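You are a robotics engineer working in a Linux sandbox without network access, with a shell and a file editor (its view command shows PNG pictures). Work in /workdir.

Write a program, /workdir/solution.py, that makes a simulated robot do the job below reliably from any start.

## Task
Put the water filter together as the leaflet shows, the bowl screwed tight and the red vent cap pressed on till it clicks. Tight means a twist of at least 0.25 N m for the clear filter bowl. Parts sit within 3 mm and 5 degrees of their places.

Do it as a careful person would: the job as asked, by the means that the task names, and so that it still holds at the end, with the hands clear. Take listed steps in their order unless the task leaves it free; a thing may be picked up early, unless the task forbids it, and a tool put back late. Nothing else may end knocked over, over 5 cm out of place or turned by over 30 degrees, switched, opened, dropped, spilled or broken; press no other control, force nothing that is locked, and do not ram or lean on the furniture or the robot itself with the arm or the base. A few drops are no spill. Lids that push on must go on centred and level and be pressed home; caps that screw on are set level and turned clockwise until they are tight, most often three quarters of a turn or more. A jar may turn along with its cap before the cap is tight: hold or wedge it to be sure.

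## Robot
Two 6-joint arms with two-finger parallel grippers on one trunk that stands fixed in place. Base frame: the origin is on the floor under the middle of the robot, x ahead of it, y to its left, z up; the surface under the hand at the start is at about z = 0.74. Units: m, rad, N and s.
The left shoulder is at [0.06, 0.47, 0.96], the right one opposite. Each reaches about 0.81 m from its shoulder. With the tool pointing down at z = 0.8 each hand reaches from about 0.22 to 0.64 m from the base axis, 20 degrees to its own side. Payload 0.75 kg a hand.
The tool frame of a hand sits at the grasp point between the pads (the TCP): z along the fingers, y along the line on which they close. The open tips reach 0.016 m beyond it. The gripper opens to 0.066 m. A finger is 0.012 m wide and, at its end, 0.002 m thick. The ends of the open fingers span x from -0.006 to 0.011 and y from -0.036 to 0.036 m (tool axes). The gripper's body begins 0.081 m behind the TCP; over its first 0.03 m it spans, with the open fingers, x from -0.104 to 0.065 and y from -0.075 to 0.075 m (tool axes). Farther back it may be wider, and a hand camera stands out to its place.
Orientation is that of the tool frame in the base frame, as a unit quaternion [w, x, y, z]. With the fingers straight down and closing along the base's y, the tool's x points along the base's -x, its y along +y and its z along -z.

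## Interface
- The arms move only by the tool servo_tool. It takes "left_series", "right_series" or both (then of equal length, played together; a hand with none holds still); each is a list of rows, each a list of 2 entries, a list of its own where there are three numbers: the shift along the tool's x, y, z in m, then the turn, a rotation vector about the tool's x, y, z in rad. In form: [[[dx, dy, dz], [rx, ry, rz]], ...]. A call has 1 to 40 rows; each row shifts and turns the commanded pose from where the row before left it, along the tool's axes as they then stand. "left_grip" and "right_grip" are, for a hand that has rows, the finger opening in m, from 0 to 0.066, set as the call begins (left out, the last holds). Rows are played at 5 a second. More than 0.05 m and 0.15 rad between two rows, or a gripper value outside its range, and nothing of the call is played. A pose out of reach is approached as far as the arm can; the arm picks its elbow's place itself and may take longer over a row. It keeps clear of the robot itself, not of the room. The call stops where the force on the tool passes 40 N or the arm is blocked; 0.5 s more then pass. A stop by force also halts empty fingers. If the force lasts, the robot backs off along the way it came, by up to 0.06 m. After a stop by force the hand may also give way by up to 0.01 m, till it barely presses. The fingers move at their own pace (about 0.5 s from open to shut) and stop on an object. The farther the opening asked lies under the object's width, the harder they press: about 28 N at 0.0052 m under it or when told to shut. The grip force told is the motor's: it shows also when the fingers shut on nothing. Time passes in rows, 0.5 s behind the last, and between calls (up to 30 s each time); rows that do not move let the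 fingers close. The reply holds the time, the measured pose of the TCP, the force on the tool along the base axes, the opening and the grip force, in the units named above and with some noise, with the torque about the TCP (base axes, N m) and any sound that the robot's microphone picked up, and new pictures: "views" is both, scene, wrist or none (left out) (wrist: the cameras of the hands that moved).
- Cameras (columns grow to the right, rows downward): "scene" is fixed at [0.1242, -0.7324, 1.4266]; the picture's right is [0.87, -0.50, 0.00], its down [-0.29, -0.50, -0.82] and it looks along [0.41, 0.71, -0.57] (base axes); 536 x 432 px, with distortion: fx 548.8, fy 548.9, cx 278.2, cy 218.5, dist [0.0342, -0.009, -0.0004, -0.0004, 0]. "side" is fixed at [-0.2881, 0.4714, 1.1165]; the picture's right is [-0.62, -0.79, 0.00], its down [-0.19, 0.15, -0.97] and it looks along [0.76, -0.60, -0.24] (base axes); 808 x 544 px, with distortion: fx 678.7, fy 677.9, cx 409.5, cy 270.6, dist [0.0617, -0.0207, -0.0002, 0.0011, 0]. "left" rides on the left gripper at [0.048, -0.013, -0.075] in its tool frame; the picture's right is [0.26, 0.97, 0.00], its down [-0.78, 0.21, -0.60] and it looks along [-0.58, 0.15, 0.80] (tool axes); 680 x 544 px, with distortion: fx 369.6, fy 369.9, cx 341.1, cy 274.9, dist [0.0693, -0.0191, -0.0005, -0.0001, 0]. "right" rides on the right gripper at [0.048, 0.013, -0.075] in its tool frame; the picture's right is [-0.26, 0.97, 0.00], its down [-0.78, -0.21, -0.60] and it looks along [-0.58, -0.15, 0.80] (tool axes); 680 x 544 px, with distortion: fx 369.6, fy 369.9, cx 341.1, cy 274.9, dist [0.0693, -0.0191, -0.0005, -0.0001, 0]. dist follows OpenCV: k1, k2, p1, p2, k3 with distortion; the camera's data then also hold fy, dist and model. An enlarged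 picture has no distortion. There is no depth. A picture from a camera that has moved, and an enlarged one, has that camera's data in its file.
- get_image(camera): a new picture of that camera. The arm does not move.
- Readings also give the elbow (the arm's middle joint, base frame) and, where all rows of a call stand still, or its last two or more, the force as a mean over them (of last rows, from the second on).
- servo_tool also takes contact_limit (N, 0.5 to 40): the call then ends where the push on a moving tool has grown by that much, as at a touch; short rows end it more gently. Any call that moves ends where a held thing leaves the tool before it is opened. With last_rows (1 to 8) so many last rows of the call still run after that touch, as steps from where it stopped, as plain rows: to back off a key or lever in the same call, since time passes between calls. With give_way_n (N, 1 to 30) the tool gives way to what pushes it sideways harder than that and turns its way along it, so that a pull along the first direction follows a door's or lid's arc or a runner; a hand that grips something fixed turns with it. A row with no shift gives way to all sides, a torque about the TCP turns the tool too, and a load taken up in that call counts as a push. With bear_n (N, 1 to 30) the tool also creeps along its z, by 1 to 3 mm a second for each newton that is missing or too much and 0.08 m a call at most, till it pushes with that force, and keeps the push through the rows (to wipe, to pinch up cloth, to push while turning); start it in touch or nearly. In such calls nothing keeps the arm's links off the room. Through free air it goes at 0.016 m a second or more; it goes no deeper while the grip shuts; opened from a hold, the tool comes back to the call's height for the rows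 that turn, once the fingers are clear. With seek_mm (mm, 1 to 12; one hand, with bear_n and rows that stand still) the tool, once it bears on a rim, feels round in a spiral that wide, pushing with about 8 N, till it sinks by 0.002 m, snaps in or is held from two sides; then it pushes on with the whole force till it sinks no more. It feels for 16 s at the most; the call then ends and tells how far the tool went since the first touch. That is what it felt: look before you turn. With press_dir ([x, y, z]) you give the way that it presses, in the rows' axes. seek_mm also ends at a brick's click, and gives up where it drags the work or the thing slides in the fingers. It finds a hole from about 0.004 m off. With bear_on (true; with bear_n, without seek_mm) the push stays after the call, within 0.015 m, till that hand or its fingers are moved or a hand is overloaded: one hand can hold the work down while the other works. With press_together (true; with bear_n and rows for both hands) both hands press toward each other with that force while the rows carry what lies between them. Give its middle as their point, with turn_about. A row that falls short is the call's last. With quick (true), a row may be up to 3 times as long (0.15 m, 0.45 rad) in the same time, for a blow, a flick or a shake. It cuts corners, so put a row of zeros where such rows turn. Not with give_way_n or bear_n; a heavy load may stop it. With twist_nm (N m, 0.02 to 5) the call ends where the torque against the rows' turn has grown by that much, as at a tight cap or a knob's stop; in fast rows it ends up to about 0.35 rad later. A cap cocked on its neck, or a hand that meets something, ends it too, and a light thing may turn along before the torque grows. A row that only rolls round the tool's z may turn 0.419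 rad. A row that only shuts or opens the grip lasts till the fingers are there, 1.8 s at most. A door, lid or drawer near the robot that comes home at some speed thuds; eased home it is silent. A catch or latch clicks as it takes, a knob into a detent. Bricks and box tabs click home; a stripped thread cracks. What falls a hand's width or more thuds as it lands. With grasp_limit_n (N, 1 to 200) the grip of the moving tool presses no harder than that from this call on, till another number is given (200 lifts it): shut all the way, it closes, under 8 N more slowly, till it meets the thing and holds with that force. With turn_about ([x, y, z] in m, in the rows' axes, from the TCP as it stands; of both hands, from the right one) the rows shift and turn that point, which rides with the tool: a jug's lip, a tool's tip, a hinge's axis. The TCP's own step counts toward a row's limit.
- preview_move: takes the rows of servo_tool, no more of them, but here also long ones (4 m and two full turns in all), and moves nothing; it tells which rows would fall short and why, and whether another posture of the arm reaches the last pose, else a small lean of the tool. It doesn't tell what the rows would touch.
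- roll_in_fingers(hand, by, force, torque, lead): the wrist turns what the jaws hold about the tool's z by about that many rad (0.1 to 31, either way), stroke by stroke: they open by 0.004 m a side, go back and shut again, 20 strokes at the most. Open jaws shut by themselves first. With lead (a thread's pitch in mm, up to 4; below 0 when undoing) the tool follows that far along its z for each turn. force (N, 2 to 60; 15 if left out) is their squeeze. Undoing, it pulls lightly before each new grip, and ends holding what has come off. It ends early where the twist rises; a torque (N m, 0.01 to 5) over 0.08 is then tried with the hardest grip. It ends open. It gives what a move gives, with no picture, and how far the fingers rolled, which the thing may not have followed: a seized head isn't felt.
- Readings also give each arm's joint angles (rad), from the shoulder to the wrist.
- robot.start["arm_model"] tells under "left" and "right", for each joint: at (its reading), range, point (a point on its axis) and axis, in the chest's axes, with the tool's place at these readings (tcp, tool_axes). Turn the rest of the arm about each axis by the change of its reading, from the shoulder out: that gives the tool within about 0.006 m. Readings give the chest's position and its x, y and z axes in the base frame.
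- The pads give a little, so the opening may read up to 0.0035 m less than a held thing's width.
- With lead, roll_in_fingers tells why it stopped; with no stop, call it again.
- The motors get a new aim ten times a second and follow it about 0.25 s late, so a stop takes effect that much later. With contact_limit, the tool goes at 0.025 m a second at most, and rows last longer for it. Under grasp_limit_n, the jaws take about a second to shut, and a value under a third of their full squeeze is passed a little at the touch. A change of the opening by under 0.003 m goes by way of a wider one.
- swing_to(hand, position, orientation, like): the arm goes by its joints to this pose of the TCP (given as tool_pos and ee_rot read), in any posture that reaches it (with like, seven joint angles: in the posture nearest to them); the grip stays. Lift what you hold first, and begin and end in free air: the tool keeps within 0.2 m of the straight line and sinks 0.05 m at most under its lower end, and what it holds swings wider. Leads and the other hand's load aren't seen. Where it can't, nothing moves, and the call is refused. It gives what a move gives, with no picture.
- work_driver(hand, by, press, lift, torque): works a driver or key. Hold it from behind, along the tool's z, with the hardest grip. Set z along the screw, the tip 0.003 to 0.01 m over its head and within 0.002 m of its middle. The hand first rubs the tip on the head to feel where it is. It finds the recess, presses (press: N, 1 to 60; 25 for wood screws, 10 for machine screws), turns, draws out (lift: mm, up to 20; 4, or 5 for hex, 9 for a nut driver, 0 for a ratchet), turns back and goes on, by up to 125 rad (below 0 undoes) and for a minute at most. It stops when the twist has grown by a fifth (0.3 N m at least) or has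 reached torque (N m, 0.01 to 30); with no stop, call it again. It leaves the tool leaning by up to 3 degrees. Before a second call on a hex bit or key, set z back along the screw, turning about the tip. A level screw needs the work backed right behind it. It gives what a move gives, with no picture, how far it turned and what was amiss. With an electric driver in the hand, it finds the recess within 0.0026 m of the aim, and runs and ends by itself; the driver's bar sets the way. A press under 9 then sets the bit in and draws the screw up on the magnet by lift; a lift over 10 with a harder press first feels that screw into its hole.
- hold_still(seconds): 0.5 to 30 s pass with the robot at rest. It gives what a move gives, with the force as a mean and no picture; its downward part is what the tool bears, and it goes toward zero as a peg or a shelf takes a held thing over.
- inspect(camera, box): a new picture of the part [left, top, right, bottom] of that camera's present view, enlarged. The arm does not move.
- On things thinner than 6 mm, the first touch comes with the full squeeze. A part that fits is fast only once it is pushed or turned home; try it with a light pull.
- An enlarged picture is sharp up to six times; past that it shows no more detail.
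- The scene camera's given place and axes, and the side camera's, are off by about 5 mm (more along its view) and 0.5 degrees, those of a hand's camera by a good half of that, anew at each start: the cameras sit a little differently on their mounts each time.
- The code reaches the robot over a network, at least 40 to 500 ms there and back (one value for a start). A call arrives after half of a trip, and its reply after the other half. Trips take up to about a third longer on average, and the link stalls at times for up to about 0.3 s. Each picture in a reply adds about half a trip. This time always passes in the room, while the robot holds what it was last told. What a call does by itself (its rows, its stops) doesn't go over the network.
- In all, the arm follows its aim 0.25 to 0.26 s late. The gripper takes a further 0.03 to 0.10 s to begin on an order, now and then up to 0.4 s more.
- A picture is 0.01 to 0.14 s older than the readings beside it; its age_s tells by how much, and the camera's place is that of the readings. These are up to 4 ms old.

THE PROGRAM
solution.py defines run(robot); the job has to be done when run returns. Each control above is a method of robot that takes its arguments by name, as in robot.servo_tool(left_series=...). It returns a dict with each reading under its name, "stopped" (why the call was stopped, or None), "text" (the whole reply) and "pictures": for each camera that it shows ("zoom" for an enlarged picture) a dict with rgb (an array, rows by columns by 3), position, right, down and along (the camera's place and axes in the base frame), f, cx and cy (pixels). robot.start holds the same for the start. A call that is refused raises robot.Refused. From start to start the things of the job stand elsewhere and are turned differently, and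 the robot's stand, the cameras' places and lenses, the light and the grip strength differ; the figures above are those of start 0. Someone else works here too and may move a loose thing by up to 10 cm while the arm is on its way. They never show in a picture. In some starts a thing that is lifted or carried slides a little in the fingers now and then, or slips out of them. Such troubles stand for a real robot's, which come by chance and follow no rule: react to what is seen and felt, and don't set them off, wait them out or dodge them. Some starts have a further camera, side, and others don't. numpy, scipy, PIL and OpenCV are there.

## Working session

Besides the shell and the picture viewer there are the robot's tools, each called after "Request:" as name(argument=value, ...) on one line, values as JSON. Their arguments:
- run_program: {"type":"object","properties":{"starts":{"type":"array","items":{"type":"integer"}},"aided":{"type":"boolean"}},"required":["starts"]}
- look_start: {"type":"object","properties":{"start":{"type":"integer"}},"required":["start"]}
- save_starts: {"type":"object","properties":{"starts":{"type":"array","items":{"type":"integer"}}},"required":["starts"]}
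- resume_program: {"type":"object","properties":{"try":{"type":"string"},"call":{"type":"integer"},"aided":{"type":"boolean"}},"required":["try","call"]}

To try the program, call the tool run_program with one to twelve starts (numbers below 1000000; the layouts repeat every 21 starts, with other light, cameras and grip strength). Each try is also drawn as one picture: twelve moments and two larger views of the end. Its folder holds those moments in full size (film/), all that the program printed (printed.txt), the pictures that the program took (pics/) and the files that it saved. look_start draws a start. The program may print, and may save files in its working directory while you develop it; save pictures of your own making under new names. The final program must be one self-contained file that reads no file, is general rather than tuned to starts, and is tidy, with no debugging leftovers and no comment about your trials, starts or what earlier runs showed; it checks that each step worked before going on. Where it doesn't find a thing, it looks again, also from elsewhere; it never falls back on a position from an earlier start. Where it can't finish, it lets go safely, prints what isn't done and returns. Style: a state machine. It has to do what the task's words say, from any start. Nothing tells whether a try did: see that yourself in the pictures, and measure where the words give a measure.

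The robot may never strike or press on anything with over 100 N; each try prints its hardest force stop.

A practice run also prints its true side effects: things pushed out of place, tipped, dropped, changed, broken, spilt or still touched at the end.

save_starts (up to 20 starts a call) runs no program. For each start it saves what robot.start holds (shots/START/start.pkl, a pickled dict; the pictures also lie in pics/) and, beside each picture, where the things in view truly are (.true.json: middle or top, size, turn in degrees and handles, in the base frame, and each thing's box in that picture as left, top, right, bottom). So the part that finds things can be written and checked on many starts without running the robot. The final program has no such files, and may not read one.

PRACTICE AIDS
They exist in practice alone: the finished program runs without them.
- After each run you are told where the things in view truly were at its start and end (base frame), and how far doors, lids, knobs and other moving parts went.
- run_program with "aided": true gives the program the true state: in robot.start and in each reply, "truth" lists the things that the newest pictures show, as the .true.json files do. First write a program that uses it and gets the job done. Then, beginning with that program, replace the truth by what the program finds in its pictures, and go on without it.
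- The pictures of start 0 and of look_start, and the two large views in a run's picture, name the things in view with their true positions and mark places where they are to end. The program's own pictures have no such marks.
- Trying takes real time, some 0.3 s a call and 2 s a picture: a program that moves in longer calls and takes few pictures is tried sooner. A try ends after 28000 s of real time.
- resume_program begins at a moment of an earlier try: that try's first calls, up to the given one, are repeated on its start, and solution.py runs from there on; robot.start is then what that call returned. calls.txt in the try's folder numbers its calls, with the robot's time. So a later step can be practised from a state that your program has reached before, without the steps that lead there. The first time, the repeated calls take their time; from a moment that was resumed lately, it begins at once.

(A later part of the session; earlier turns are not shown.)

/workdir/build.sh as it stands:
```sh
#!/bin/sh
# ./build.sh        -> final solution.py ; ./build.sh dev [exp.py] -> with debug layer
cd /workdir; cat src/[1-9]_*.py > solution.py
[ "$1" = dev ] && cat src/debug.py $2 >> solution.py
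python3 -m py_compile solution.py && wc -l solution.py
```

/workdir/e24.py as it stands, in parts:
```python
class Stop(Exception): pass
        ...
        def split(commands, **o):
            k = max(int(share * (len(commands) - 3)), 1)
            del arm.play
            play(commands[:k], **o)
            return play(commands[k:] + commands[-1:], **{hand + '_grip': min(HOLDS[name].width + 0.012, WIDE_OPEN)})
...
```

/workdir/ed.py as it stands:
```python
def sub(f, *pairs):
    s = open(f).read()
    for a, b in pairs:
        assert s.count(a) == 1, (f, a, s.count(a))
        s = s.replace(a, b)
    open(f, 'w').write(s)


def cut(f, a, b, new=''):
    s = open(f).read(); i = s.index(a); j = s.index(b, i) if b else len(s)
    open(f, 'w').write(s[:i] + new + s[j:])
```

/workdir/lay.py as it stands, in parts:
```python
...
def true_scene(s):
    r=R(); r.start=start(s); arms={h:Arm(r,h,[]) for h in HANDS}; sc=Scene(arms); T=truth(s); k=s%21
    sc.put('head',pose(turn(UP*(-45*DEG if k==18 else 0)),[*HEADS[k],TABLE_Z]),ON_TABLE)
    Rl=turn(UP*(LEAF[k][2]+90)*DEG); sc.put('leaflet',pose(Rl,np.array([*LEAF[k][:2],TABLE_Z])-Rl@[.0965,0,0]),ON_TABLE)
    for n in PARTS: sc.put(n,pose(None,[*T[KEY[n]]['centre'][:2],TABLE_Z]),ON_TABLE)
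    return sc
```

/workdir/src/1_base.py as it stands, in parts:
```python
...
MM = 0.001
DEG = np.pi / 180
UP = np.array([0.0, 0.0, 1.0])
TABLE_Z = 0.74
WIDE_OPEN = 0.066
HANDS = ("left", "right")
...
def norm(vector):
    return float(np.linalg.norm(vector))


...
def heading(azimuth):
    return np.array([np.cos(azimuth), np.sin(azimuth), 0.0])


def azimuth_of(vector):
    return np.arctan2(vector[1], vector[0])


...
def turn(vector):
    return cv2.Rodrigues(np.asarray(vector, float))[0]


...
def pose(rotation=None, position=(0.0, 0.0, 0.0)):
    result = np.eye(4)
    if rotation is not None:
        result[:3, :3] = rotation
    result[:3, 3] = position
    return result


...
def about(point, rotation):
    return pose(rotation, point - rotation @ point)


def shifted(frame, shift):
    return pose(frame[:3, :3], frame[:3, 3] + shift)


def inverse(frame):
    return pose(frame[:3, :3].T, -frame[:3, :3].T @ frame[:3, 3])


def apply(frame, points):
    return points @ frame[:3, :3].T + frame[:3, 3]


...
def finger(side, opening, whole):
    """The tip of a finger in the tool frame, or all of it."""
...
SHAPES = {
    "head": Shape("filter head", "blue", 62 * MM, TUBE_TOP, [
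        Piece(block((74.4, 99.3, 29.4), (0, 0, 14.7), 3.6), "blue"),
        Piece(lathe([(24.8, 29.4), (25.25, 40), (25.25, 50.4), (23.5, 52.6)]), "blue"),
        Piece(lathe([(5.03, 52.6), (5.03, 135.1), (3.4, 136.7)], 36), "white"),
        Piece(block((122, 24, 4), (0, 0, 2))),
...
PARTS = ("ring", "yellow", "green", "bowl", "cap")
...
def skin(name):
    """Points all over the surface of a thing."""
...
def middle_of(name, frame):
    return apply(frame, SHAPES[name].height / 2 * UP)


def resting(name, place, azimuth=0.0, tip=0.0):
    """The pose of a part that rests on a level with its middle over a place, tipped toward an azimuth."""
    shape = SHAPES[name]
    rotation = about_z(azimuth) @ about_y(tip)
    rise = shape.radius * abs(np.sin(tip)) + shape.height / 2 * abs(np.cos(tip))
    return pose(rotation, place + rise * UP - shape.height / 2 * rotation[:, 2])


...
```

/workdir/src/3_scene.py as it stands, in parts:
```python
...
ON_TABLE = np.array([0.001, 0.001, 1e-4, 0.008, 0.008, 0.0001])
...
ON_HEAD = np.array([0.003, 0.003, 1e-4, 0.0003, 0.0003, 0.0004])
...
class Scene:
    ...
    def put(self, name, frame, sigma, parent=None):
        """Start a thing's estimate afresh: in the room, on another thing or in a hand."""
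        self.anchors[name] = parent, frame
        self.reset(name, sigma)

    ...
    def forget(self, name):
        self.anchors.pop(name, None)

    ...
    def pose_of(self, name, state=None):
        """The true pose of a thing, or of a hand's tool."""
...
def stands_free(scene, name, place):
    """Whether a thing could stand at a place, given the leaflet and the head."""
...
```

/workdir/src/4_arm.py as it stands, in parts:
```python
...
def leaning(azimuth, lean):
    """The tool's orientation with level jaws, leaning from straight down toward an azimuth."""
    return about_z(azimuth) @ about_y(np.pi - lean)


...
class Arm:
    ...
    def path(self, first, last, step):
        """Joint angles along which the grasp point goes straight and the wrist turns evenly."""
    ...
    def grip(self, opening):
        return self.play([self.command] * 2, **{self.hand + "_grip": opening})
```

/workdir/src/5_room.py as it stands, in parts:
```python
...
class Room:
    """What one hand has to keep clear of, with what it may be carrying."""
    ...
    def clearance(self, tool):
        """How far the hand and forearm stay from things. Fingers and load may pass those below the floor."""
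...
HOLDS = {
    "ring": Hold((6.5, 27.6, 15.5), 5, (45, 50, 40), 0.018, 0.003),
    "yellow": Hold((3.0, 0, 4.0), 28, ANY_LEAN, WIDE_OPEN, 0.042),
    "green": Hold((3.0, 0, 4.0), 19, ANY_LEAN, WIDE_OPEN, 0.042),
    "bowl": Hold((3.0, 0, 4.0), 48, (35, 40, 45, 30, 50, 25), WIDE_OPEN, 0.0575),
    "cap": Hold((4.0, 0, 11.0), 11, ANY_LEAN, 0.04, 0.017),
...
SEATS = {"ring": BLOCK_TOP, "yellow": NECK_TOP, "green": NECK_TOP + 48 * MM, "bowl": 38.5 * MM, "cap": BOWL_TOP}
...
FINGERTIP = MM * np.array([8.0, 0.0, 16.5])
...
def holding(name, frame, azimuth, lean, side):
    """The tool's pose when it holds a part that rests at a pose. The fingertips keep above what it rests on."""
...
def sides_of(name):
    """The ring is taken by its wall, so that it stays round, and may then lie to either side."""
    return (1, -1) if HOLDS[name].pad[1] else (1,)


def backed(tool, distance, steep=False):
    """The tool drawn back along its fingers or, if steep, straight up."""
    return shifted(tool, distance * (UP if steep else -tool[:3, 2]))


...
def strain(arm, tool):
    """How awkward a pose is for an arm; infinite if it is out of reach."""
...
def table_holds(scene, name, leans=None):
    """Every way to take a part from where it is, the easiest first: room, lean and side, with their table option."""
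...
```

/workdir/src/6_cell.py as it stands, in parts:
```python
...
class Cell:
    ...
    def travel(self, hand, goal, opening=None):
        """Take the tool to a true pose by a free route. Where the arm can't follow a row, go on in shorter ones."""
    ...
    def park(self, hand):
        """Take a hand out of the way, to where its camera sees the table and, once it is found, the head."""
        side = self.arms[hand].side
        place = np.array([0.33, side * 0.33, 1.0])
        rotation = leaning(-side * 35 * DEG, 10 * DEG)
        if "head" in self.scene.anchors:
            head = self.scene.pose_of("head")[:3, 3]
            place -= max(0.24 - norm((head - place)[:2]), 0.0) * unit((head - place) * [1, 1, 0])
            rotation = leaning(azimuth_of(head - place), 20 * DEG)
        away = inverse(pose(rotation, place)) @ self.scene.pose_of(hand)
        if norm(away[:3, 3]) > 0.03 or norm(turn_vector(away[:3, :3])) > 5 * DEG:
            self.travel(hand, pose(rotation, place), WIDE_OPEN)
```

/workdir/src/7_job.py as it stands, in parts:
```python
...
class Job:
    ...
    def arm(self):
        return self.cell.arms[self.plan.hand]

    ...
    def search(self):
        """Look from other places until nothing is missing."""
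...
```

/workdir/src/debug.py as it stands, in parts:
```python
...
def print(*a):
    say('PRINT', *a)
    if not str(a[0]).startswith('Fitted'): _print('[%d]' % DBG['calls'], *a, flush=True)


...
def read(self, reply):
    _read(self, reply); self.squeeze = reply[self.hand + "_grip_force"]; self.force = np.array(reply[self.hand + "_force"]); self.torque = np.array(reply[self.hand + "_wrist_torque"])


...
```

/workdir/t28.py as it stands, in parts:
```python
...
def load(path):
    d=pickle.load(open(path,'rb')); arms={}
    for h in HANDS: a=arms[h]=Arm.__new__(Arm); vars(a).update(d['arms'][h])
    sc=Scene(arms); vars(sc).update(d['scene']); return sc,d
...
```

```bash
cd /workdir && cat lay.py; cat > t29.py <<'E'
import glob,re,numpy as np
for f in sorted(glob.glob('runs/0[2-5]*/log.txt')):
    if f[5:8] in ('047','048','049','050'): continue
    L=open(f).read().split('\n')
    for i,l in enumerate(L):
        if 'TROUBLE in approach' in l:
            n=[x for x in L[:i] if 'STATE approach' in x][-1].split('approach ')[1].split()[0]
            g=lambda x:np.array(re.search(r'true\(\d+\) \[(.*?)\]',x).group(1).split(),float)
            b=[x for x in L[:i] if '>> '+n in x and 'true' in x]; a=[x for x in L[i:] if '>> '+n in x and 'true' in x]
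            if a and b: print(f[5:-8].ljust(15),n,g(b[-1])[:2],g(a[0])[:2],'d %.0f'%np.linalg.norm(g(a[0])-g(b[-1])),re.search(r'foot-head \[.*?\]',a[0]).group(0))
E
python3 t29.py
```

```text
from dev import *
KEY=dict(ring='black',yellow='yellow',green='green',bowl='clear',cap='red')
HEADS=[(.52,-.05),(.52,-.05),(.52,-.05),(.52,-.05),(.57,0),(.52,-.05),(.57,-.1),(.52,-.05),(.52,0),(.57,.05),(.52,0),(.52,.05),(.52,.05),(.52,.15),(.52,-.05),(.52,-.05),(.52,.05),(.52,-.05),(.475,-.262),(.52,.05),(.52,.05)]
LEAF=[(.766,-.115,-81),(.758,-.082,-95),(.722,-.088,-85),(.795,-.078,-97),(.813,.101,-75),(.737,-.159,-98),(.797,.01,-96),(.768,.087,-71),(.784,-.012,-91),(.816,.017,-92),(.777,-.008,-95),(.69,-.06,-98),(.783,-.015,-99),(.765,.094,-90),(.676,-.13,-98),(.763,-.022,-85),(.751,.003,-100),(.749,-.088,-111),(.671,-.428,-149),(.792,.031,-101),(.703,.138,-91)]
exec(''.join(open(f).read() for f in sorted(glob.glob('src/[1-5]_*.py'))))
class R: pass
def true_scene(s):
    r=R(); r.start=start(s); arms={h:Arm(r,h,[]) for h in HANDS}; sc=Scene(arms); T=truth(s); k=s%21
    sc.put('head',pose(turn(UP*(-45*DEG if k==18 else 0)),[*HEADS[k],TABLE_Z]),ON_TABLE)
    Rl=turn(UP*(LEAF[k][2]+90)*DEG); sc.put('leaflet',pose(Rl,np.array([*LEAF[k][:2],TABLE_Z])-Rl@[.0965,0,0]),ON_TABLE)
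    for n in PARTS: sc.put(n,pose(None,[*T[KEY[n]]['centre'][:2],TABLE_Z]),ON_TABLE)
    return sc
024_start0      ring [510.  29.] [510.  29.] d 0 foot-head [-9.7 78.7  0. ]
024_start0      ring [510.  29.] [510.  29.] d 0 foot-head [-9.7 78.8  0. ]
024_start0      ring [510.  29.] [510.  29.] d 0 foot-head [-9.8 78.7  0. ]
024_start0      ring [510.  29.] [510.  29.] d 0 foot-head [-9.8 78.8  0. ]
024_start0      ring [510.  29.] [510.  29.] d 0 foot-head [-9.8 79.   0. ]
024_start0      ring [510.  29.] [510.  29.] d 0 foot-head [-9.8 79.   0. ]
024_start0      ring [510.  29.] [510.  29.] d 0 foot-head [-9.9 78.8  0. ]
024_start0      ring [510.  29.] [510.  29.] d 0 foot-head [-9.7 79.   0. ]
024_start0      ring [510.  29.] [510.  29.] d 0 foot-head [-9.9 79.   0. ]
024_start0      ring [510.  29.] [510.  29.] d 0 foot-head [-9.8 78.9  0. ]
024_start0      ring [510.  29.] [510.  29.] d 0 foot-head [-9.8 78.8  0. ]
024_start0      ring [510.  29.] [510.  29.] d 0 foot-head [-9.9 79.   0. ]
024_start0      ring [510.  29.] [510.  29.] d 0 foot-head [-9.9 79.2  0. ]
038_start10     ring [ 593. -135.] [615. -77.] d 62 foot-head [ 94.7 -77.   -0. ]
038_start14     ring [358. -38.] [386.  18.] d 63 foot-head [-134.7   67.8   -0. ]
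038_start5      ring [409.  59.] [409.  59.] d 0 foot-head [-111.5  108.8   -0. ]
038_start6      ring [471.  38.] [421.  55.] d 53 foot-head [-148.9  155.8    0. ]
045_start1009   ring [425. -67.] [402. -15.] d 57 foot-head [-117.6   35.4   -0. ]
046_start2020   cap [451. 329.] [546. 318.] d 96 foot-head [-24.4 318.    0.1]
046_start2023   ring [450. 196.] [385. 200.] d 65 foot-head [-135.2  250.4   -0. ]
046_start2024   ring [425. 198.] [420. 255.] d 57 foot-head [-99.9 255.8  -0. ]
046_start2027   cap [523. 257.] [575. 257.] d 52 foot-head [ 54.3 206.9  -0.1]
051_start2020   yellow [396.  61.] [375. 146.] d 88 foot-head [-194.4  146.4   -0. ]
051_start2021   yellow [ 425. -219.] [ 364. -175.] d 75 foot-head [-155.7 -126.2   -0. ]
051_start3004   yellow [ 362. -223.] [ 309. -189.] d 63 foot-head [-211.4 -139.3   -0. ]
051_start3005   ring [510.  53.] [510.  53.] d 0 foot-head [-10.  102.    0.2]
053_start4000   ring [ 593. -135.] [ 501. -160.] d 95 foot-head [ -19.  -161.2   -0. ]
053_start4001   ring [432. 184.] [434. 280.] d 96 foot-head [-85.7 229.8  -0. ]
053_start4003   cap [614.  96.] [550.  75.] d 67 foot-head [ 29.6 -75.3  -0. ]
053_start4007   ring [ 488. -241.] [ 420. -239.] d 68 foot-head [-100.  -189.6   -0. ]
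053_start4008   cap [ 481. -330.] [ 512. -377.] d 56 foot-head [  37.9 -115.1    0. ]
053_start4009   green [596. 152.] [652. 167.] d 58 foot-head [132.1 116.1  -0. ]
```

View /workdir/tmp/a.png

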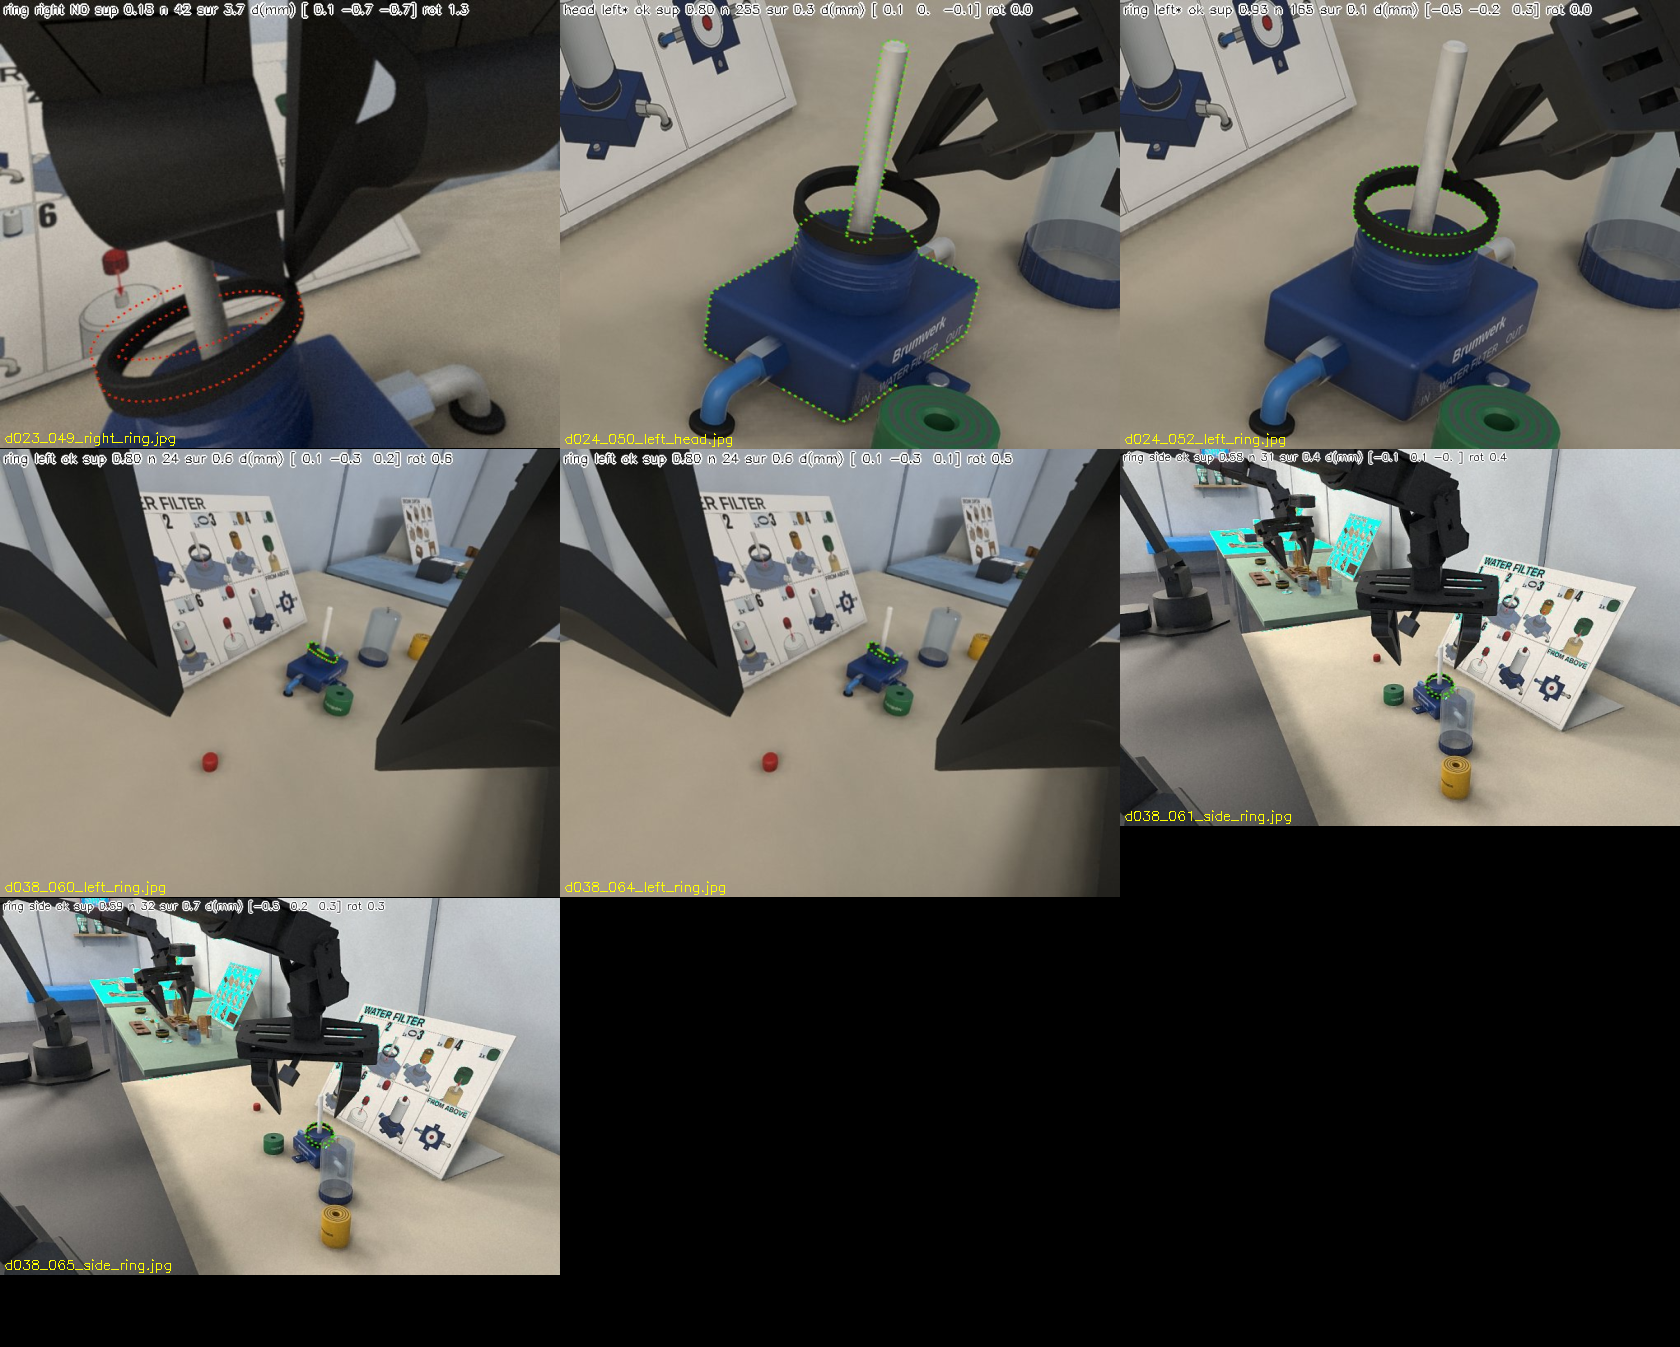

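```bash
cd /workdir && cat > t30.py <<'E'
# share of places 5-10 cm from a part's start that have no hold; saves the hard cases
from lay import *
import sys,time
rng=np.random.default_rng(int(sys.argv[1])); hard=[]; n=0
for k in range(int(sys.argv[2])):
    s=int(rng.choice([i for i in range(21) if i not in (0,2)])); name=PARTS[rng.integers(5)]; sc=true_scene(s)
    for o in PARTS[:PARTS.index(name)]: sc.put(o,pose(None,SEATS[o]*UP),ON_HEAD,'head')
    p0=sc.pose_of(name)[:3,3]; oth=np.vstack([apply(sc.pose_of(o),skin(o)) for o in sc.anchors if o!=name])
    for _ in range(100):
        p=p0+rng.uniform(.05,.1)*heading(rng.uniform(0,7))
        if stands_free(sc,name,p) and np.linalg.norm((oth[oth[:,2]<.87]-p)[:,:2],axis=1).min()-SHAPES[name].radius>.008: break
    else: continue
    sc.put(name,pose(None,p),ON_TABLE)
    for o in PARTS[PARTS.index(name)+1:]: sc.forget(o)
    c=table_holds(sc,name)[0][3]; n+=1
    if c>6: print(s,name,np.round(p[:2]/MM),np.round(apply(inverse(sc.pose_of('head')),p)[:2]/MM),'leaf',np.round(apply(inverse(sc.pose_of('leaflet')),p)[:2]/MM),'%.1f'%c,flush=True); hard.append((s,name,p,c))
print(n,sum(h[3]==np.inf for h in hard)); pickle.dump(hard,open('tmp/hard%s.pkl'%sys.argv[1],'wb'))
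E
export OMP_NUM_THREADS=1; time (python3 t30.py 1 400 > tmp/h1.txt & python3 t30.py 2 400 > tmp/h2.txt; wait); sort -k2,2 -k1,1n tmp/h1.txt tmp/h2.txt
```

```text
400 5
400 6
7 cap [551.  25.] [31. 75.] leaf [-129.   12.] inf
13 cap [550.  70.] [ 30. -80.] leaf [-119.  -24.] inf
13 cap [553.  61.] [ 33. -89.] leaf [-115.  -33.] inf
13 cap [615.  45.] [  95. -105.] leaf [-54. -49.] inf
13 cap [625.  13.] [ 105. -137.] leaf [-43. -81.] inf
13 cap [648.  41.] [ 128. -109.] leaf [-20. -53.] inf
6 green [ 653. -141.] [ 83. -41.] leaf [ -31. -165.] inf
14 green [688. 114.] [168. 164.] leaf [ 74. 243.] inf
14 green [746. 111.] [226. 161.] leaf [132. 248.] inf
14 green [773. 156.] [253. 206.] leaf [153. 297.] inf
19 green [611.  76.] [91. 26.] leaf [-90.  10.] inf
19 green [660.  77.] [140.  27.] leaf [-42.  20.] 7.4
real	6m17.736s
user	11m42.730s
sys	0m2.209s
```

```bash
cd /workdir && cat > t31.py <<'E'
# hard fallen places near the head (no hold found) -> tmp/fall<seed>.pkl
from lay import *
import sys,time
rng=np.random.default_rng(int(sys.argv[1])); hard=[]; n=0
for k in range(int(sys.argv[2])):
    s=int(rng.choice([i for i in range(21) if i not in (0,2)])); name=PARTS[rng.integers(5)]; sc=true_scene(s)
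    for o in PARTS[:PARTS.index(name)]: sc.put(o,pose(None,SEATS[o]*UP),ON_HEAD,'head')
    for o in PARTS[PARTS.index(name)+1:]: sc.forget(o)
    H=sc.pose_of('head'); oth=np.vstack([apply(sc.pose_of(o),skin(o)) for o in sc.anchors if o!=name])
    while True:
        d=np.array([rng.normal(-.04,.07),rng.normal(0,.08),0]); p=apply(H,d); tip=0 if name=='ring' else rng.choice([0,90,90,180]); az=rng.uniform(-np.pi,np.pi)
        f=resting(name,p,az,tip*DEG); pts=apply(f,skin(name))
        if stands_free(sc,name,p) and (abs(d[0])>.04 or abs(d[1])>.052) and np.linalg.norm(pts[::3,None]-oth,axis=2).min()>.003 and not (name=='ring' and np.hypot(d[0],abs(d[1])-.075)<.035): break
    sc.put(name,f,ON_TABLE); n+=1
    c=table_holds(sc,name,range(-60,61,10))[0][3]
    if c==np.inf: print(s,name,np.round(d[:2]/MM),tip,round(az/DEG),flush=True); hard.append((s,name,f))
print(n,len(hard)); pickle.dump(hard,open('tmp/fall%s.pkl'%sys.argv[1],'wb'))
E
export OMP_NUM_THREADS=1; time (python3 t31.py 1 150 > tmp/h1.txt & python3 t31.py 2 150 > tmp/h2.txt; wait); sort -k2,2 -k1,1n tmp/h1.txt tmp/h2.txt
```

```text
150 20
150 7
14 bowl [-77.  61.] 90 101
15 bowl [-18.  69.] 90 -165
4 cap [-34. -99.] 90 -48
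5 cap [23. 84.] 90 -24
9 cap [66.  8.] 90 40
10 cap [-29. -75.] 90 -86
11 cap [  -1. -122.] 90 128
14 cap [ 48. -29.] 180 25
14 cap [43. 13.] 90 -152
17 cap [-81.  -7.] 90 77
19 cap [-17. -76.] 90 179
4 green [101. -85.] 90 -76
6 green [ 2. 71.] 180 -111
10 green [ 36. -99.] 90 135
15 green [ 21. -90.] 90 -22
15 green [64. -1.] 0 48
18 green [-60. -56.] 90 68
19 green [  37. -112.] 90 -149
19 green [ 78. 125.] 90 76
6 ring [63. 25.] 0 -93
9 ring [ 94. -17.] 0 -71
10 ring [144. -32.] 0 67
6 yellow [66. 10.] 180 128
7 yellow [137. 140.] 180 148
10 yellow [-33.  78.] 90 -84
12 yellow [-66. -33.] 90 -38
12 yellow [48. 65.] 90 -61
real	4m31.809s
user	8m30.993s
sys	0m0.912s
```

```bash
cd /workdir && cat > tmp/p.py <<'E'
import sys; sys.path.insert(0,'/workdir')
from ed import *
sub('src/6_cell.py',
('''            self.travel(hand, pose(rotation, place), WIDE_OPEN)
''','''            self.travel(hand, pose(rotation, place))
        if self.arms[hand].opening < WIDE_OPEN - 0.005:
            self.arms[hand].grip(WIDE_OPEN)
'''))
E
python3 tmp/p.py; ./build.sh dev
cat > t32.py <<'E'
from lay import *
import sys,time
cases=[(s,n,pose(None,p)) for k in '12' for s,n,p,c in pickle.load(open('tmp/hard%s.pkl'%k,'rb')) if c==np.inf]+[c for k in '12' for c in pickle.load(open('tmp/fall%s.pkl'%k,'rb'))]
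def about_x(a): return turn([a,0,0])
for s,name,frame in cases:
    sc=true_scene(s)
    for o in PARTS[:PARTS.index(name)]: sc.put(o,pose(None,SEATS[o]*UP),ON_HEAD,'head')
    for o in PARTS[PARTS.index(name)+1:]: sc.forget(o)
    sc.put(name,frame,ON_TABLE); out=[]; t0=time.time()
    lying=name!='ring' and abs(frame[2,2])<.95; mid=middle_of(name,frame)
    narrow=min(HOLDS[name].opening,{'ring':.012,'cap':.027}.get(name,2*SHAPES[name].radius+.009))
    azs=azimuth_of(frame[:3,2])+np.array([0,180,15,-15,165,195])*DEG if lying else np.arange(-180,180,7.5)*DEG
    for label,op,rolls,A in (('base',HOLDS[name].opening,[0],azs[:2] if lying else azs),('narrow',narrow,[0],azs),('roll',narrow,[-15,15]+[-30,30,-45,45]*int(lying),azs)):
        best=-1
        for hand in HANDS:
            room=Room(sc,hand,op,[name],other_arm=False)
            for lean,az,roll,side in product(np.arange(-70,71,10)*DEG,A,rolls,sides_of(name)):
                tool=holding(name,frame,az,lean,side)
                if roll:
                    tool=about(apply(tool,MM*np.array(HOLDS[name].pad)*[1,0,1]),turn(roll*DEG*heading(az)))@tool
                    tool=shifted(tool,max(TABLE_Z+.003-min(apply(tool,finger(k,op,False))[:,2].min() for k in (1,-1)),0)*UP)
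                if strain(room.arm,tool)==np.inf: continue
                c=room.clearance(tool)
                if c>best: best=max(best,min(c,max(min(room.clearance(backed(tool,x,st)) for x in (.015,.035)) for st in (0,1))))
        out.append('%s %5.1f'%(label,best*1e3))
    # fingertip shove
    pts=apply(frame,skin(name)); oth=np.vstack([apply(sc.pose_of(o),skin(o)) for o in sc.anchors if o!=name]); oth=oth[np.linalg.norm(oth-mid,axis=1)<.2]
    def gap(shift): return np.linalg.norm((pts[::2]+shift)[:,None]-oth,axis=2).min() if len(oth) else 1
    g0=gap(0); best=-1; ok=0
    for way in np.arange(0,360,20)*DEG:
        d=heading(way)
        if min(gap(x*d) for x in (.01,.02,.03,.045))<min(g0-.001,.008): continue
        back=((mid-pts)@d).max(); bw=-1
        for hand in HANDS:
            room=Room(sc,hand,0.0,[],other_arm=False); free=Room(sc,hand,0.0,[name],other_arm=False); ahead=azimuth_of(mid-room.arm.shoulder)
            for lean,off,extra in product(np.arange(0,61,15)*DEG,np.arange(-90,91,15)*DEG,(.005,.012)):
                rot=leaning(ahead+off,lean); tip=mid-(back+extra)*d; tip[2]=TABLE_Z+max(.005,.9*min(mid[2]-TABLE_Z,.025))
                tool=pose(rot,tip-rot@FINGERTIP)
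                if strain(room.arm,tool)==np.inf: continue
                c=room.clearance(tool)
                if c>bw: bw=max(bw,min(c,room.clearance(backed(tool,.015)),room.clearance(backed(tool,.04)),*[free.clearance(shifted(tool,x*d)) for x in (.015,.03,.045)]))
        best=max(best,bw); ok+=bw>.001
    print(s,name,np.round(apply(inverse(sc.pose_of('head')),mid)[:2]/MM),'lying' if lying else 'up',*out,'shove %5.1f (%d ways)'%(best*1e3,ok),'%.0fs'%(time.time()-t0),flush=True)
E
OMP_NUM_THREADS=1 nohup python3 t32.py > tmp/t32.txt 2>&1 &
```

```text
2483 solution.py
```

Request:
run_program(starts=[4012,4014,4015,4016,4017,4018,4019,4020,4021,4022,4023,4024], aided=true)

```text
start 4012: the program ran to its end; ended at 687 s after 314 calls; force stops 0; side effects: none; picture: runs/054_start4012/film.png
truly, at the start (base frame, m): black seal ring middle [0.425, -0.067, 0.744], turned 76.0 degrees; yellow softener cartridge middle [0.362, -0.223, 0.764], turned 169.0 degrees; green carbon cartridge middle [0.48, 0.313, 0.756], turned 60.0 degrees; clear filter bowl middle [0.584, -0.244, 0.799], turned -175.0 degrees; red vent cap middle [0.516, 0.242, 0.748], turned 163.0 degrees
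truly, at the end (base frame, m): black seal ring middle [0.52, -0.05, 0.774], turned 47.0 degrees; yellow softener cartridge middle [0.52, -0.05, 0.817], turned -156.0 degrees; green carbon cartridge middle [0.52, -0.051, 0.857], turned 24.0 degrees; clear filter bowl middle [0.52, -0.05, 0.838], turned -149.0 degrees; red vent cap middle [0.52, -0.05, 0.896], turned 134.0 degrees
[38] Setback: the black seal ring is not seen in its place.
[46] Setback: no hand can get at the black seal ring where it has come to rest.
[314] The filter is put together.

start 4014: the program ran to its end; ended at 810 s after 362 calls; force stops 0; side effects: none; picture: runs/054_start4014/film.png
truly, at the start (base frame, m): black seal ring middle [0.495, -0.262, 0.744], turned -175.0 degrees; yellow softener cartridge middle [0.342, 0.0, 0.764], turned 80.0 degrees; green carbon cartridge middle [0.459, 0.038, 0.756], turned -147.0 degrees; clear filter bowl middle [0.558, -0.144, 0.799], turned 142.0 degrees; red vent cap middle [0.565, 0.143, 0.748], turned 162.0 degrees
truly, at the end (base frame, m): black seal ring middle [0.52, -0.05, 0.774], turned -177.0 degrees; yellow softener cartridge middle [0.519, -0.051, 0.817], turned 43.0 degrees; green carbon cartridge middle [0.519, -0.05, 0.857], turned 178.0 degrees; clear filter bowl middle [0.52, -0.05, 0.838], turned 127.0 degrees; red vent cap middle [0.52, -0.05, 0.896], turned 119.0 degrees
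[59] Setback: the yellow softener cartridge has slid in the fingers.
[197] Setback: the clear filter bowl has slid in the fingers.
[362] The filter is put together.

start 4015: the program ran to its end; ended at 665 s after 285 calls; force stops 0; side effects: none; picture: runs/054_start4015/film.png
truly, at the start (base frame, m): black seal ring middle [0.496, -0.175, 0.744], turned 107.0 degrees; yellow softener cartridge middle [0.396, 0.062, 0.764], turned 161.0 degrees; green carbon cartridge middle [0.373, 0.256, 0.756], turned 98.0 degrees; clear filter bowl middle [0.48, -0.282, 0.799], turned -53.0 degrees; red vent cap middle [0.45, 0.329, 0.748], turned 8.0 degrees
truly, at the end (base frame, m): black seal ring middle [0.57, 0.0, 0.774], turned 119.0 degrees; yellow softener cartridge middle [0.57, 0.0, 0.817], turned 169.0 degrees; green carbon cartridge middle [0.571, 0.0, 0.857], turned 90.0 degrees; clear filter bowl middle [0.57, 0.0, 0.838], turned -60.0 degrees; red vent cap middle [0.57, 0.0, 0.896], turned -7.0 degrees
[243] Setback: the fingers did not close on the red vent cap.
[285] The filter is put together.

start 4016: the program ran to its end; ended at 700 s after 271 calls; force stops 0; side effects: none; picture: runs/054_start4016/film.png
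truly, at the start (base frame, m): black seal ring middle [0.409, 0.059, 0.744], turned -46.0 degrees; yellow softener cartridge middle [0.425, -0.219, 0.764], turned -5.0 degrees; green carbon cartridge middle [0.624, 0.151, 0.756], turned 133.0 degrees; clear filter bowl middle [0.505, -0.314, 0.799], turned 102.0 degrees; red vent cap middle [0.464, 0.242, 0.748], turned -8.0 degrees
truly, at the end (base frame, m): black seal ring middle [0.52, -0.05, 0.774], turned -83.0 degrees; yellow softener cartridge middle [0.52, -0.05, 0.817], turned 32.0 degrees; green carbon cartridge middle [0.521, -0.051, 0.857], turned 137.0 degrees; clear filter bowl middle [0.52, -0.05, 0.838], turned 95.0 degrees; red vent cap middle [0.52, -0.05, 0.896], turned -28.0 degrees
[9] Setback: the black seal ring is not where it was.
[271] The filter is put together.

start 4017: the program ran to its end; ended at 658 s after 253 calls; force stops 0; side effects: none; picture: runs/054_start4017/film.png
truly, at the start (base frame, m): black seal ring middle [0.471, 0.038, 0.744], turned 12.0 degrees; yellow softener cartridge middle [0.483, -0.198, 0.764], turned -36.0 degrees; green carbon cartridge middle [0.61, -0.226, 0.756], turned -45.0 degrees; clear filter bowl middle [0.553, -0.32, 0.799], turned -118.0 degrees; red vent cap middle [0.51, 0.247, 0.748], turned 70.0 degrees
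truly, at the end (base frame, m): black seal ring middle [0.57, -0.101, 0.774], turned -1.0 degrees; yellow softener cartridge middle [0.571, -0.1, 0.817], turned -56.0 degrees; green carbon cartridge middle [0.571, -0.1, 0.857], turned 35.0 degrees; clear filter bowl middle [0.57, -0.1, 0.838], turned -85.0 degrees; red vent cap middle [0.57, -0.1, 0.896], turned 15.0 degrees
[253] The filter is put together.

start 4018: the program ran to its end; ended at 611 s after 267 calls; force stops 0; side effects: none; picture: runs/054_start4018/film.png
truly, at the start (base frame, m): black seal ring middle [0.45, 0.196, 0.744], turned -108.0 degrees; yellow softener cartridge middle [0.365, -0.127, 0.764], turned -146.0 degrees; green carbon cartridge middle [0.526, 0.314, 0.756], turned -63.0 degrees; clear filter bowl middle [0.435, -0.005, 0.799], turned 127.0 degrees; red vent cap middle [0.487, 0.076, 0.748], turned 128.0 degrees
truly, at the end (base frame, m): black seal ring middle [0.52, -0.05, 0.774], turned -158.0 degrees; yellow softener cartridge middle [0.521, -0.049, 0.817], turned -167.0 degrees; green carbon cartridge middle [0.52, -0.051, 0.857], turned -116.0 degrees; clear filter bowl middle [0.52, -0.05, 0.838], turned 100.0 degrees; red vent cap middle [0.52, -0.05, 0.896], turned 134.0 degrees
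[9] Setback: the black seal ring is not where it was.
[267] The filter is put together.

start 4019: the program ran to its end; ended at 579 s after 243 calls; force stops 0; side effects: none; picture: runs/054_start4019/film.png
truly, at the start (base frame, m): black seal ring middle [0.425, 0.198, 0.744], turned 140.0 degrees; yellow softener cartridge middle [0.447, -0.06, 0.764], turned -61.0 degrees; green carbon cartridge middle [0.362, -0.015, 0.756], turned 44.0 degrees; clear filter bowl middle [0.341, -0.217, 0.799], turned -121.0 degrees; red vent cap middle [0.555, 0.153, 0.748], turned 141.0 degrees
truly, at the end (base frame, m): black seal ring middle [0.52, 0.001, 0.774], turned 114.0 degrees; yellow softener cartridge middle [0.521, 0.0, 0.817], turned -35.0 degrees; green carbon cartridge middle [0.52, 0.0, 0.857], turned 57.0 degrees; clear filter bowl middle [0.52, 0.0, 0.838], turned -149.0 degrees; red vent cap middle [0.52, 0.0, 0.896], turned 114.0 degrees
[243] The filter is put together.

start 4020: the program ran to its end; ended at 651 s after 262 calls; force stops 0; side effects: none; picture: runs/054_start4020/film.png
truly, at the start (base frame, m): black seal ring middle [0.466, 0.27, 0.744], turned 147.0 degrees; yellow softener cartridge middle [0.463, -0.109, 0.764], turned -14.0 degrees; green carbon cartridge middle [0.489, 0.137, 0.756], turned -143.0 degrees; clear filter bowl middle [0.557, -0.158, 0.799], turned 166.0 degrees; red vent cap middle [0.639, 0.316, 0.748], turned 33.0 degrees
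truly, at the end (base frame, m): black seal ring middle [0.57, 0.05, 0.774], turned 114.0 degrees; yellow softener cartridge middle [0.571, 0.05, 0.817], turned 3.0 degrees; green carbon cartridge middle [0.57, 0.05, 0.857], turned -115.0 degrees; clear filter bowl middle [0.57, 0.05, 0.838], turned -167.0 degrees; red vent cap middle [0.57, 0.05, 0.896], turned -6.0 degrees
[77] Setback: the green carbon cartridge is not where it was.
[262] The filter is put together.

start 4021: the program ran to its end; ended at 1083 s after 471 calls; force stops 1, the hardest at 40 N; side effects: none; picture: runs/054_start4021/film.png
truly, at the start (base frame, m): black seal ring middle [0.593, -0.135, 0.744], turned -144.0 degrees; yellow softener cartridge middle [0.553, 0.186, 0.764], turned 119.0 degrees; green carbon cartridge middle [0.421, 0.171, 0.756], turned -65.0 degrees; clear filter bowl middle [0.449, 0.039, 0.799], turned -170.0 degrees; red vent cap middle [0.485, 0.162, 0.748], turned 124.0 degrees
truly, at the end (base frame, m): black seal ring middle [0.521, 0.0, 0.774], turned -24.0 degrees; yellow softener cartridge middle [0.52, 0.0, 0.817], turned 81.0 degrees; green carbon cartridge middle [0.521, 0.0, 0.857], turned -61.0 degrees; clear filter bowl middle [0.52, 0.0, 0.838], turned 167.0 degrees; red vent cap middle [0.52, 0.0, 0.896], turned 137.0 degrees
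[43] Setback: the black seal ring is not seen in its place.
[101] Setback: the black seal ring is not seen in its place.
[140] Setback: the right hand is held back.
[192] Setback: the black seal ring is not seen in its place.
[292] Setback: the green carbon cartridge is not where it was.
[471] The filter is put together.

start 4022: the program ran to its end; ended at 596 s after 251 calls; force stops 0; side effects: none; picture: runs/054_start4022/film.png
truly, at the start (base frame, m): black seal ring middle [0.432, 0.184, 0.744], turned -42.0 degrees; yellow softener cartridge middle [0.324, -0.122, 0.764], turned -82.0 degrees; green carbon cartridge middle [0.467, -0.082, 0.756], turned 147.0 degrees; clear filter bowl middle [0.377, -0.019, 0.799], turned -121.0 degrees; red vent cap middle [0.523, 0.257, 0.748], turned 164.0 degrees; leaflet middle [0.686, -0.049, 0.873], turned -97.0 degrees
truly, at the end (base frame, m): black seal ring middle [0.52, 0.05, 0.774], turned -66.0 degrees; yellow softener cartridge middle [0.521, 0.05, 0.817], turned -95.0 degrees; green carbon cartridge middle [0.52, 0.05, 0.857], turned 127.0 degrees; clear filter bowl middle [0.52, 0.05, 0.838], turned -130.0 degrees; red vent cap middle [0.52, 0.05, 0.896], turned 124.0 degrees
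[251] The filter is put together.

start 4023: the program ran to its end; ended at 559 s after 243 calls; force stops 0; side effects: none; picture: runs/054_start4023/film.png
truly, at the start (base frame, m): black seal ring middle [0.33, 0.097, 0.744], turned 31.0 degrees; yellow softener cartridge middle [0.38, -0.209, 0.764], turned 37.0 degrees; green carbon cartridge middle [0.582, 0.198, 0.756], turned -140.0 degrees; clear filter bowl middle [0.517, -0.172, 0.799], turned 58.0 degrees; red vent cap middle [0.418, -0.014, 0.748], turned 61.0 degrees
truly, at the end (base frame, m): black seal ring middle [0.52, 0.051, 0.774], turned 16.0 degrees; yellow softener cartridge middle [0.52, 0.051, 0.817], turned 46.0 degrees; green carbon cartridge middle [0.521, 0.05, 0.857], turned -152.0 degrees; clear filter bowl middle [0.52, 0.05, 0.838], turned 88.0 degrees; red vent cap middle [0.52, 0.05, 0.896], turned 69.0 degrees
[9] Setback: the black seal ring is not where it was.
[243] The filter is put together.

start 4024: the program ran to its end; ended at 719 s after 292 calls; force stops 0; side effects: none; picture: runs/054_start4024/film.png
truly, at the start (base frame, m): black seal ring middle [0.422, 0.238, 0.744], turned 117.0 degrees; yellow softener cartridge middle [0.451, 0.022, 0.764], turned 160.0 degrees; green carbon cartridge middle [0.55, 0.324, 0.756], turned -21.0 degrees; clear filter bowl middle [0.583, -0.17, 0.799], turned -67.0 degrees; red vent cap middle [0.614, 0.096, 0.748], turned -173.0 degrees
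truly, at the end (base frame, m): black seal ring middle [0.52, 0.149, 0.774], turned 134.0 degrees; yellow softener cartridge middle [0.521, 0.15, 0.817], turned 175.0 degrees; green carbon cartridge middle [0.521, 0.15, 0.857], turned -62.0 degrees; clear filter bowl middle [0.52, 0.15, 0.838], turned -17.0 degrees; red vent cap middle [0.52, 0.15, 0.896], turned 150.0 degrees
[292] The filter is put together.
```

```bash
cd /workdir; cat tmp/t32.txt
```

```text
13 cap [ 105. -137.] up base -1000.0 narrow -1000.0 roll -1000.0 shove   1.7 (2 ways) 2s
14 green [253. 206.] up base -1000.0 narrow -1000.0 roll -1000.0 shove -1000.0 (0 ways) 2s
14 green [168. 164.] up base -1000.0 narrow -1000.0 roll  -0.6 shove   7.7 (10 ways) 2s
13 cap [ 30. -80.] up base  -1.6 narrow  -3.3 roll   1.4 shove   1.7 (1 ways) 6s
7 cap [31. 75.] up base  -1.8 narrow  -1.0 roll   4.9 shove   1.5 (1 ways) 4s
13 cap [ 128. -109.] up base -1000.0 narrow -1000.0 roll -1000.0 shove -21.6 (0 ways) 2s
14 green [226. 161.] up base -1000.0 narrow -1000.0 roll -1000.0 shove -1000.0 (0 ways) 2s
13 cap [ 33. -89.] up base  -1.6 narrow  -3.0 roll   1.6 shove   5.7 (4 ways) 6s
13 cap [  95. -105.] up base  -2.7 narrow  -2.7 roll  -1.9 shove -11.4 (0 ways) 4s
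19 green [91. 26.] up base  -1.5 narrow   0.9 roll  11.0 shove   7.3 (6 ways) 4s
6 green [ 83. -41.] up base  -5.0 narrow  -2.2 roll   8.1 shove  -3.5 (0 ways) 3s
6 green [ 2. 71.] up base  -2.6 narrow  -2.6 roll   1.3 shove  -3.1 (0 ways) 3s
10 cap [-29. -75.] lying base  -2.2 narrow   1.1 roll   7.9 shove   1.6 (5 ways) 5s
4 green [101. -85.] lying base -1000.0 narrow -1000.0 roll  16.0 shove  11.8 (11 ways) 2s
5 cap [23. 84.] lying base  -4.0 narrow  -2.2 roll  10.6 shove   2.5 (1 ways) 3s
18 green [-60. -56.] lying base  -3.5 narrow  -2.9 roll  10.8 shove  13.6 (5 ways) 4s
19 green [ 78. 125.] lying base -1000.0 narrow  22.6 roll  16.0 shove  13.8 (16 ways) 5s
4 cap [-34. -99.] lying base -1000.0 narrow  -1.0 roll  14.6 shove   9.3 (11 ways) 10s
15 green [ 21. -90.] lying base  -1.2 narrow   4.8 roll  13.4 shove   1.2 (1 ways) 6s
17 cap [-81.  -7.] lying base  -0.4 narrow   6.3 roll  16.0 shove   9.8 (11 ways) 22s
19 green [  37. -112.] lying base   0.1 narrow   5.8 roll  16.0 shove  13.8 (9 ways) 19s
15 bowl [-18.  69.] lying base  -4.2 narrow  -1.6 roll   7.2 shove  13.8 (8 ways) 60s
10 ring [144. -32.] up base -1000.0 narrow -1000.0 roll -1000.0 shove -1000.0 (0 ways) 30s
14 bowl [-77.  61.] lying base   0.2 narrow   8.0 roll  16.0 shove  14.9 (5 ways) 27s
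9 ring [ 94. -17.] up base -1000.0 narrow -1000.0 roll -1000.0 shove -11.8 (0 ways) 28s
10 green [ 36. -99.] lying base -1000.0 narrow -1000.0 roll  16.0 shove   9.8 (8 ways) 18s
19 cap [-17. -76.] lying base  -4.8 narrow   3.3 roll   7.3 shove   2.3 (2 ways) 18s
12 yellow [48. 65.] lying base  -4.4 narrow  -1.0 roll   9.9 shove   3.0 (2 ways) 7s
9 cap [66.  8.] lying base -1000.0 narrow -1000.0 roll  -8.5 shove  -7.2 (0 ways) 3s
6 ring [63. 25.] up base  -8.6 narrow  -7.9 roll  -3.1 shove  -6.6 (0 ways) 7s
11 cap [  -1. -122.] lying base -13.2 narrow  -6.8 roll  16.0 shove   9.3 (14 ways) 5s
14 cap [ 48. -29.] up base  -5.7 narrow  -5.4 roll  -3.2 shove  -5.9 (0 ways) 5s
6 yellow [66. 10.] up base -10.2 narrow  -9.8 roll  -9.5 shove   1.3 (1 ways) 11s
14 cap [43. 13.] lying base -13.9 narrow -12.0 roll  -9.8 shove  -8.2 (0 ways) 6s
12 yellow [-66. -33.] lying base  -1.2 narrow   4.7 roll  16.0 shove  12.3 (6 ways) 11s
15 green [64. -1.] up base -10.7 narrow  -8.6 roll  -6.1 shove   4.9 (1 ways) 9s
7 yellow [137. 140.] up base  -1.7 narrow   3.0 roll   5.6 shove   3.2 (1 ways) 3s
10 yellow [-33.  78.] lying base  -1.1 narrow  -0.6 roll  14.5 shove  11.0 (2 ways) 2s
```

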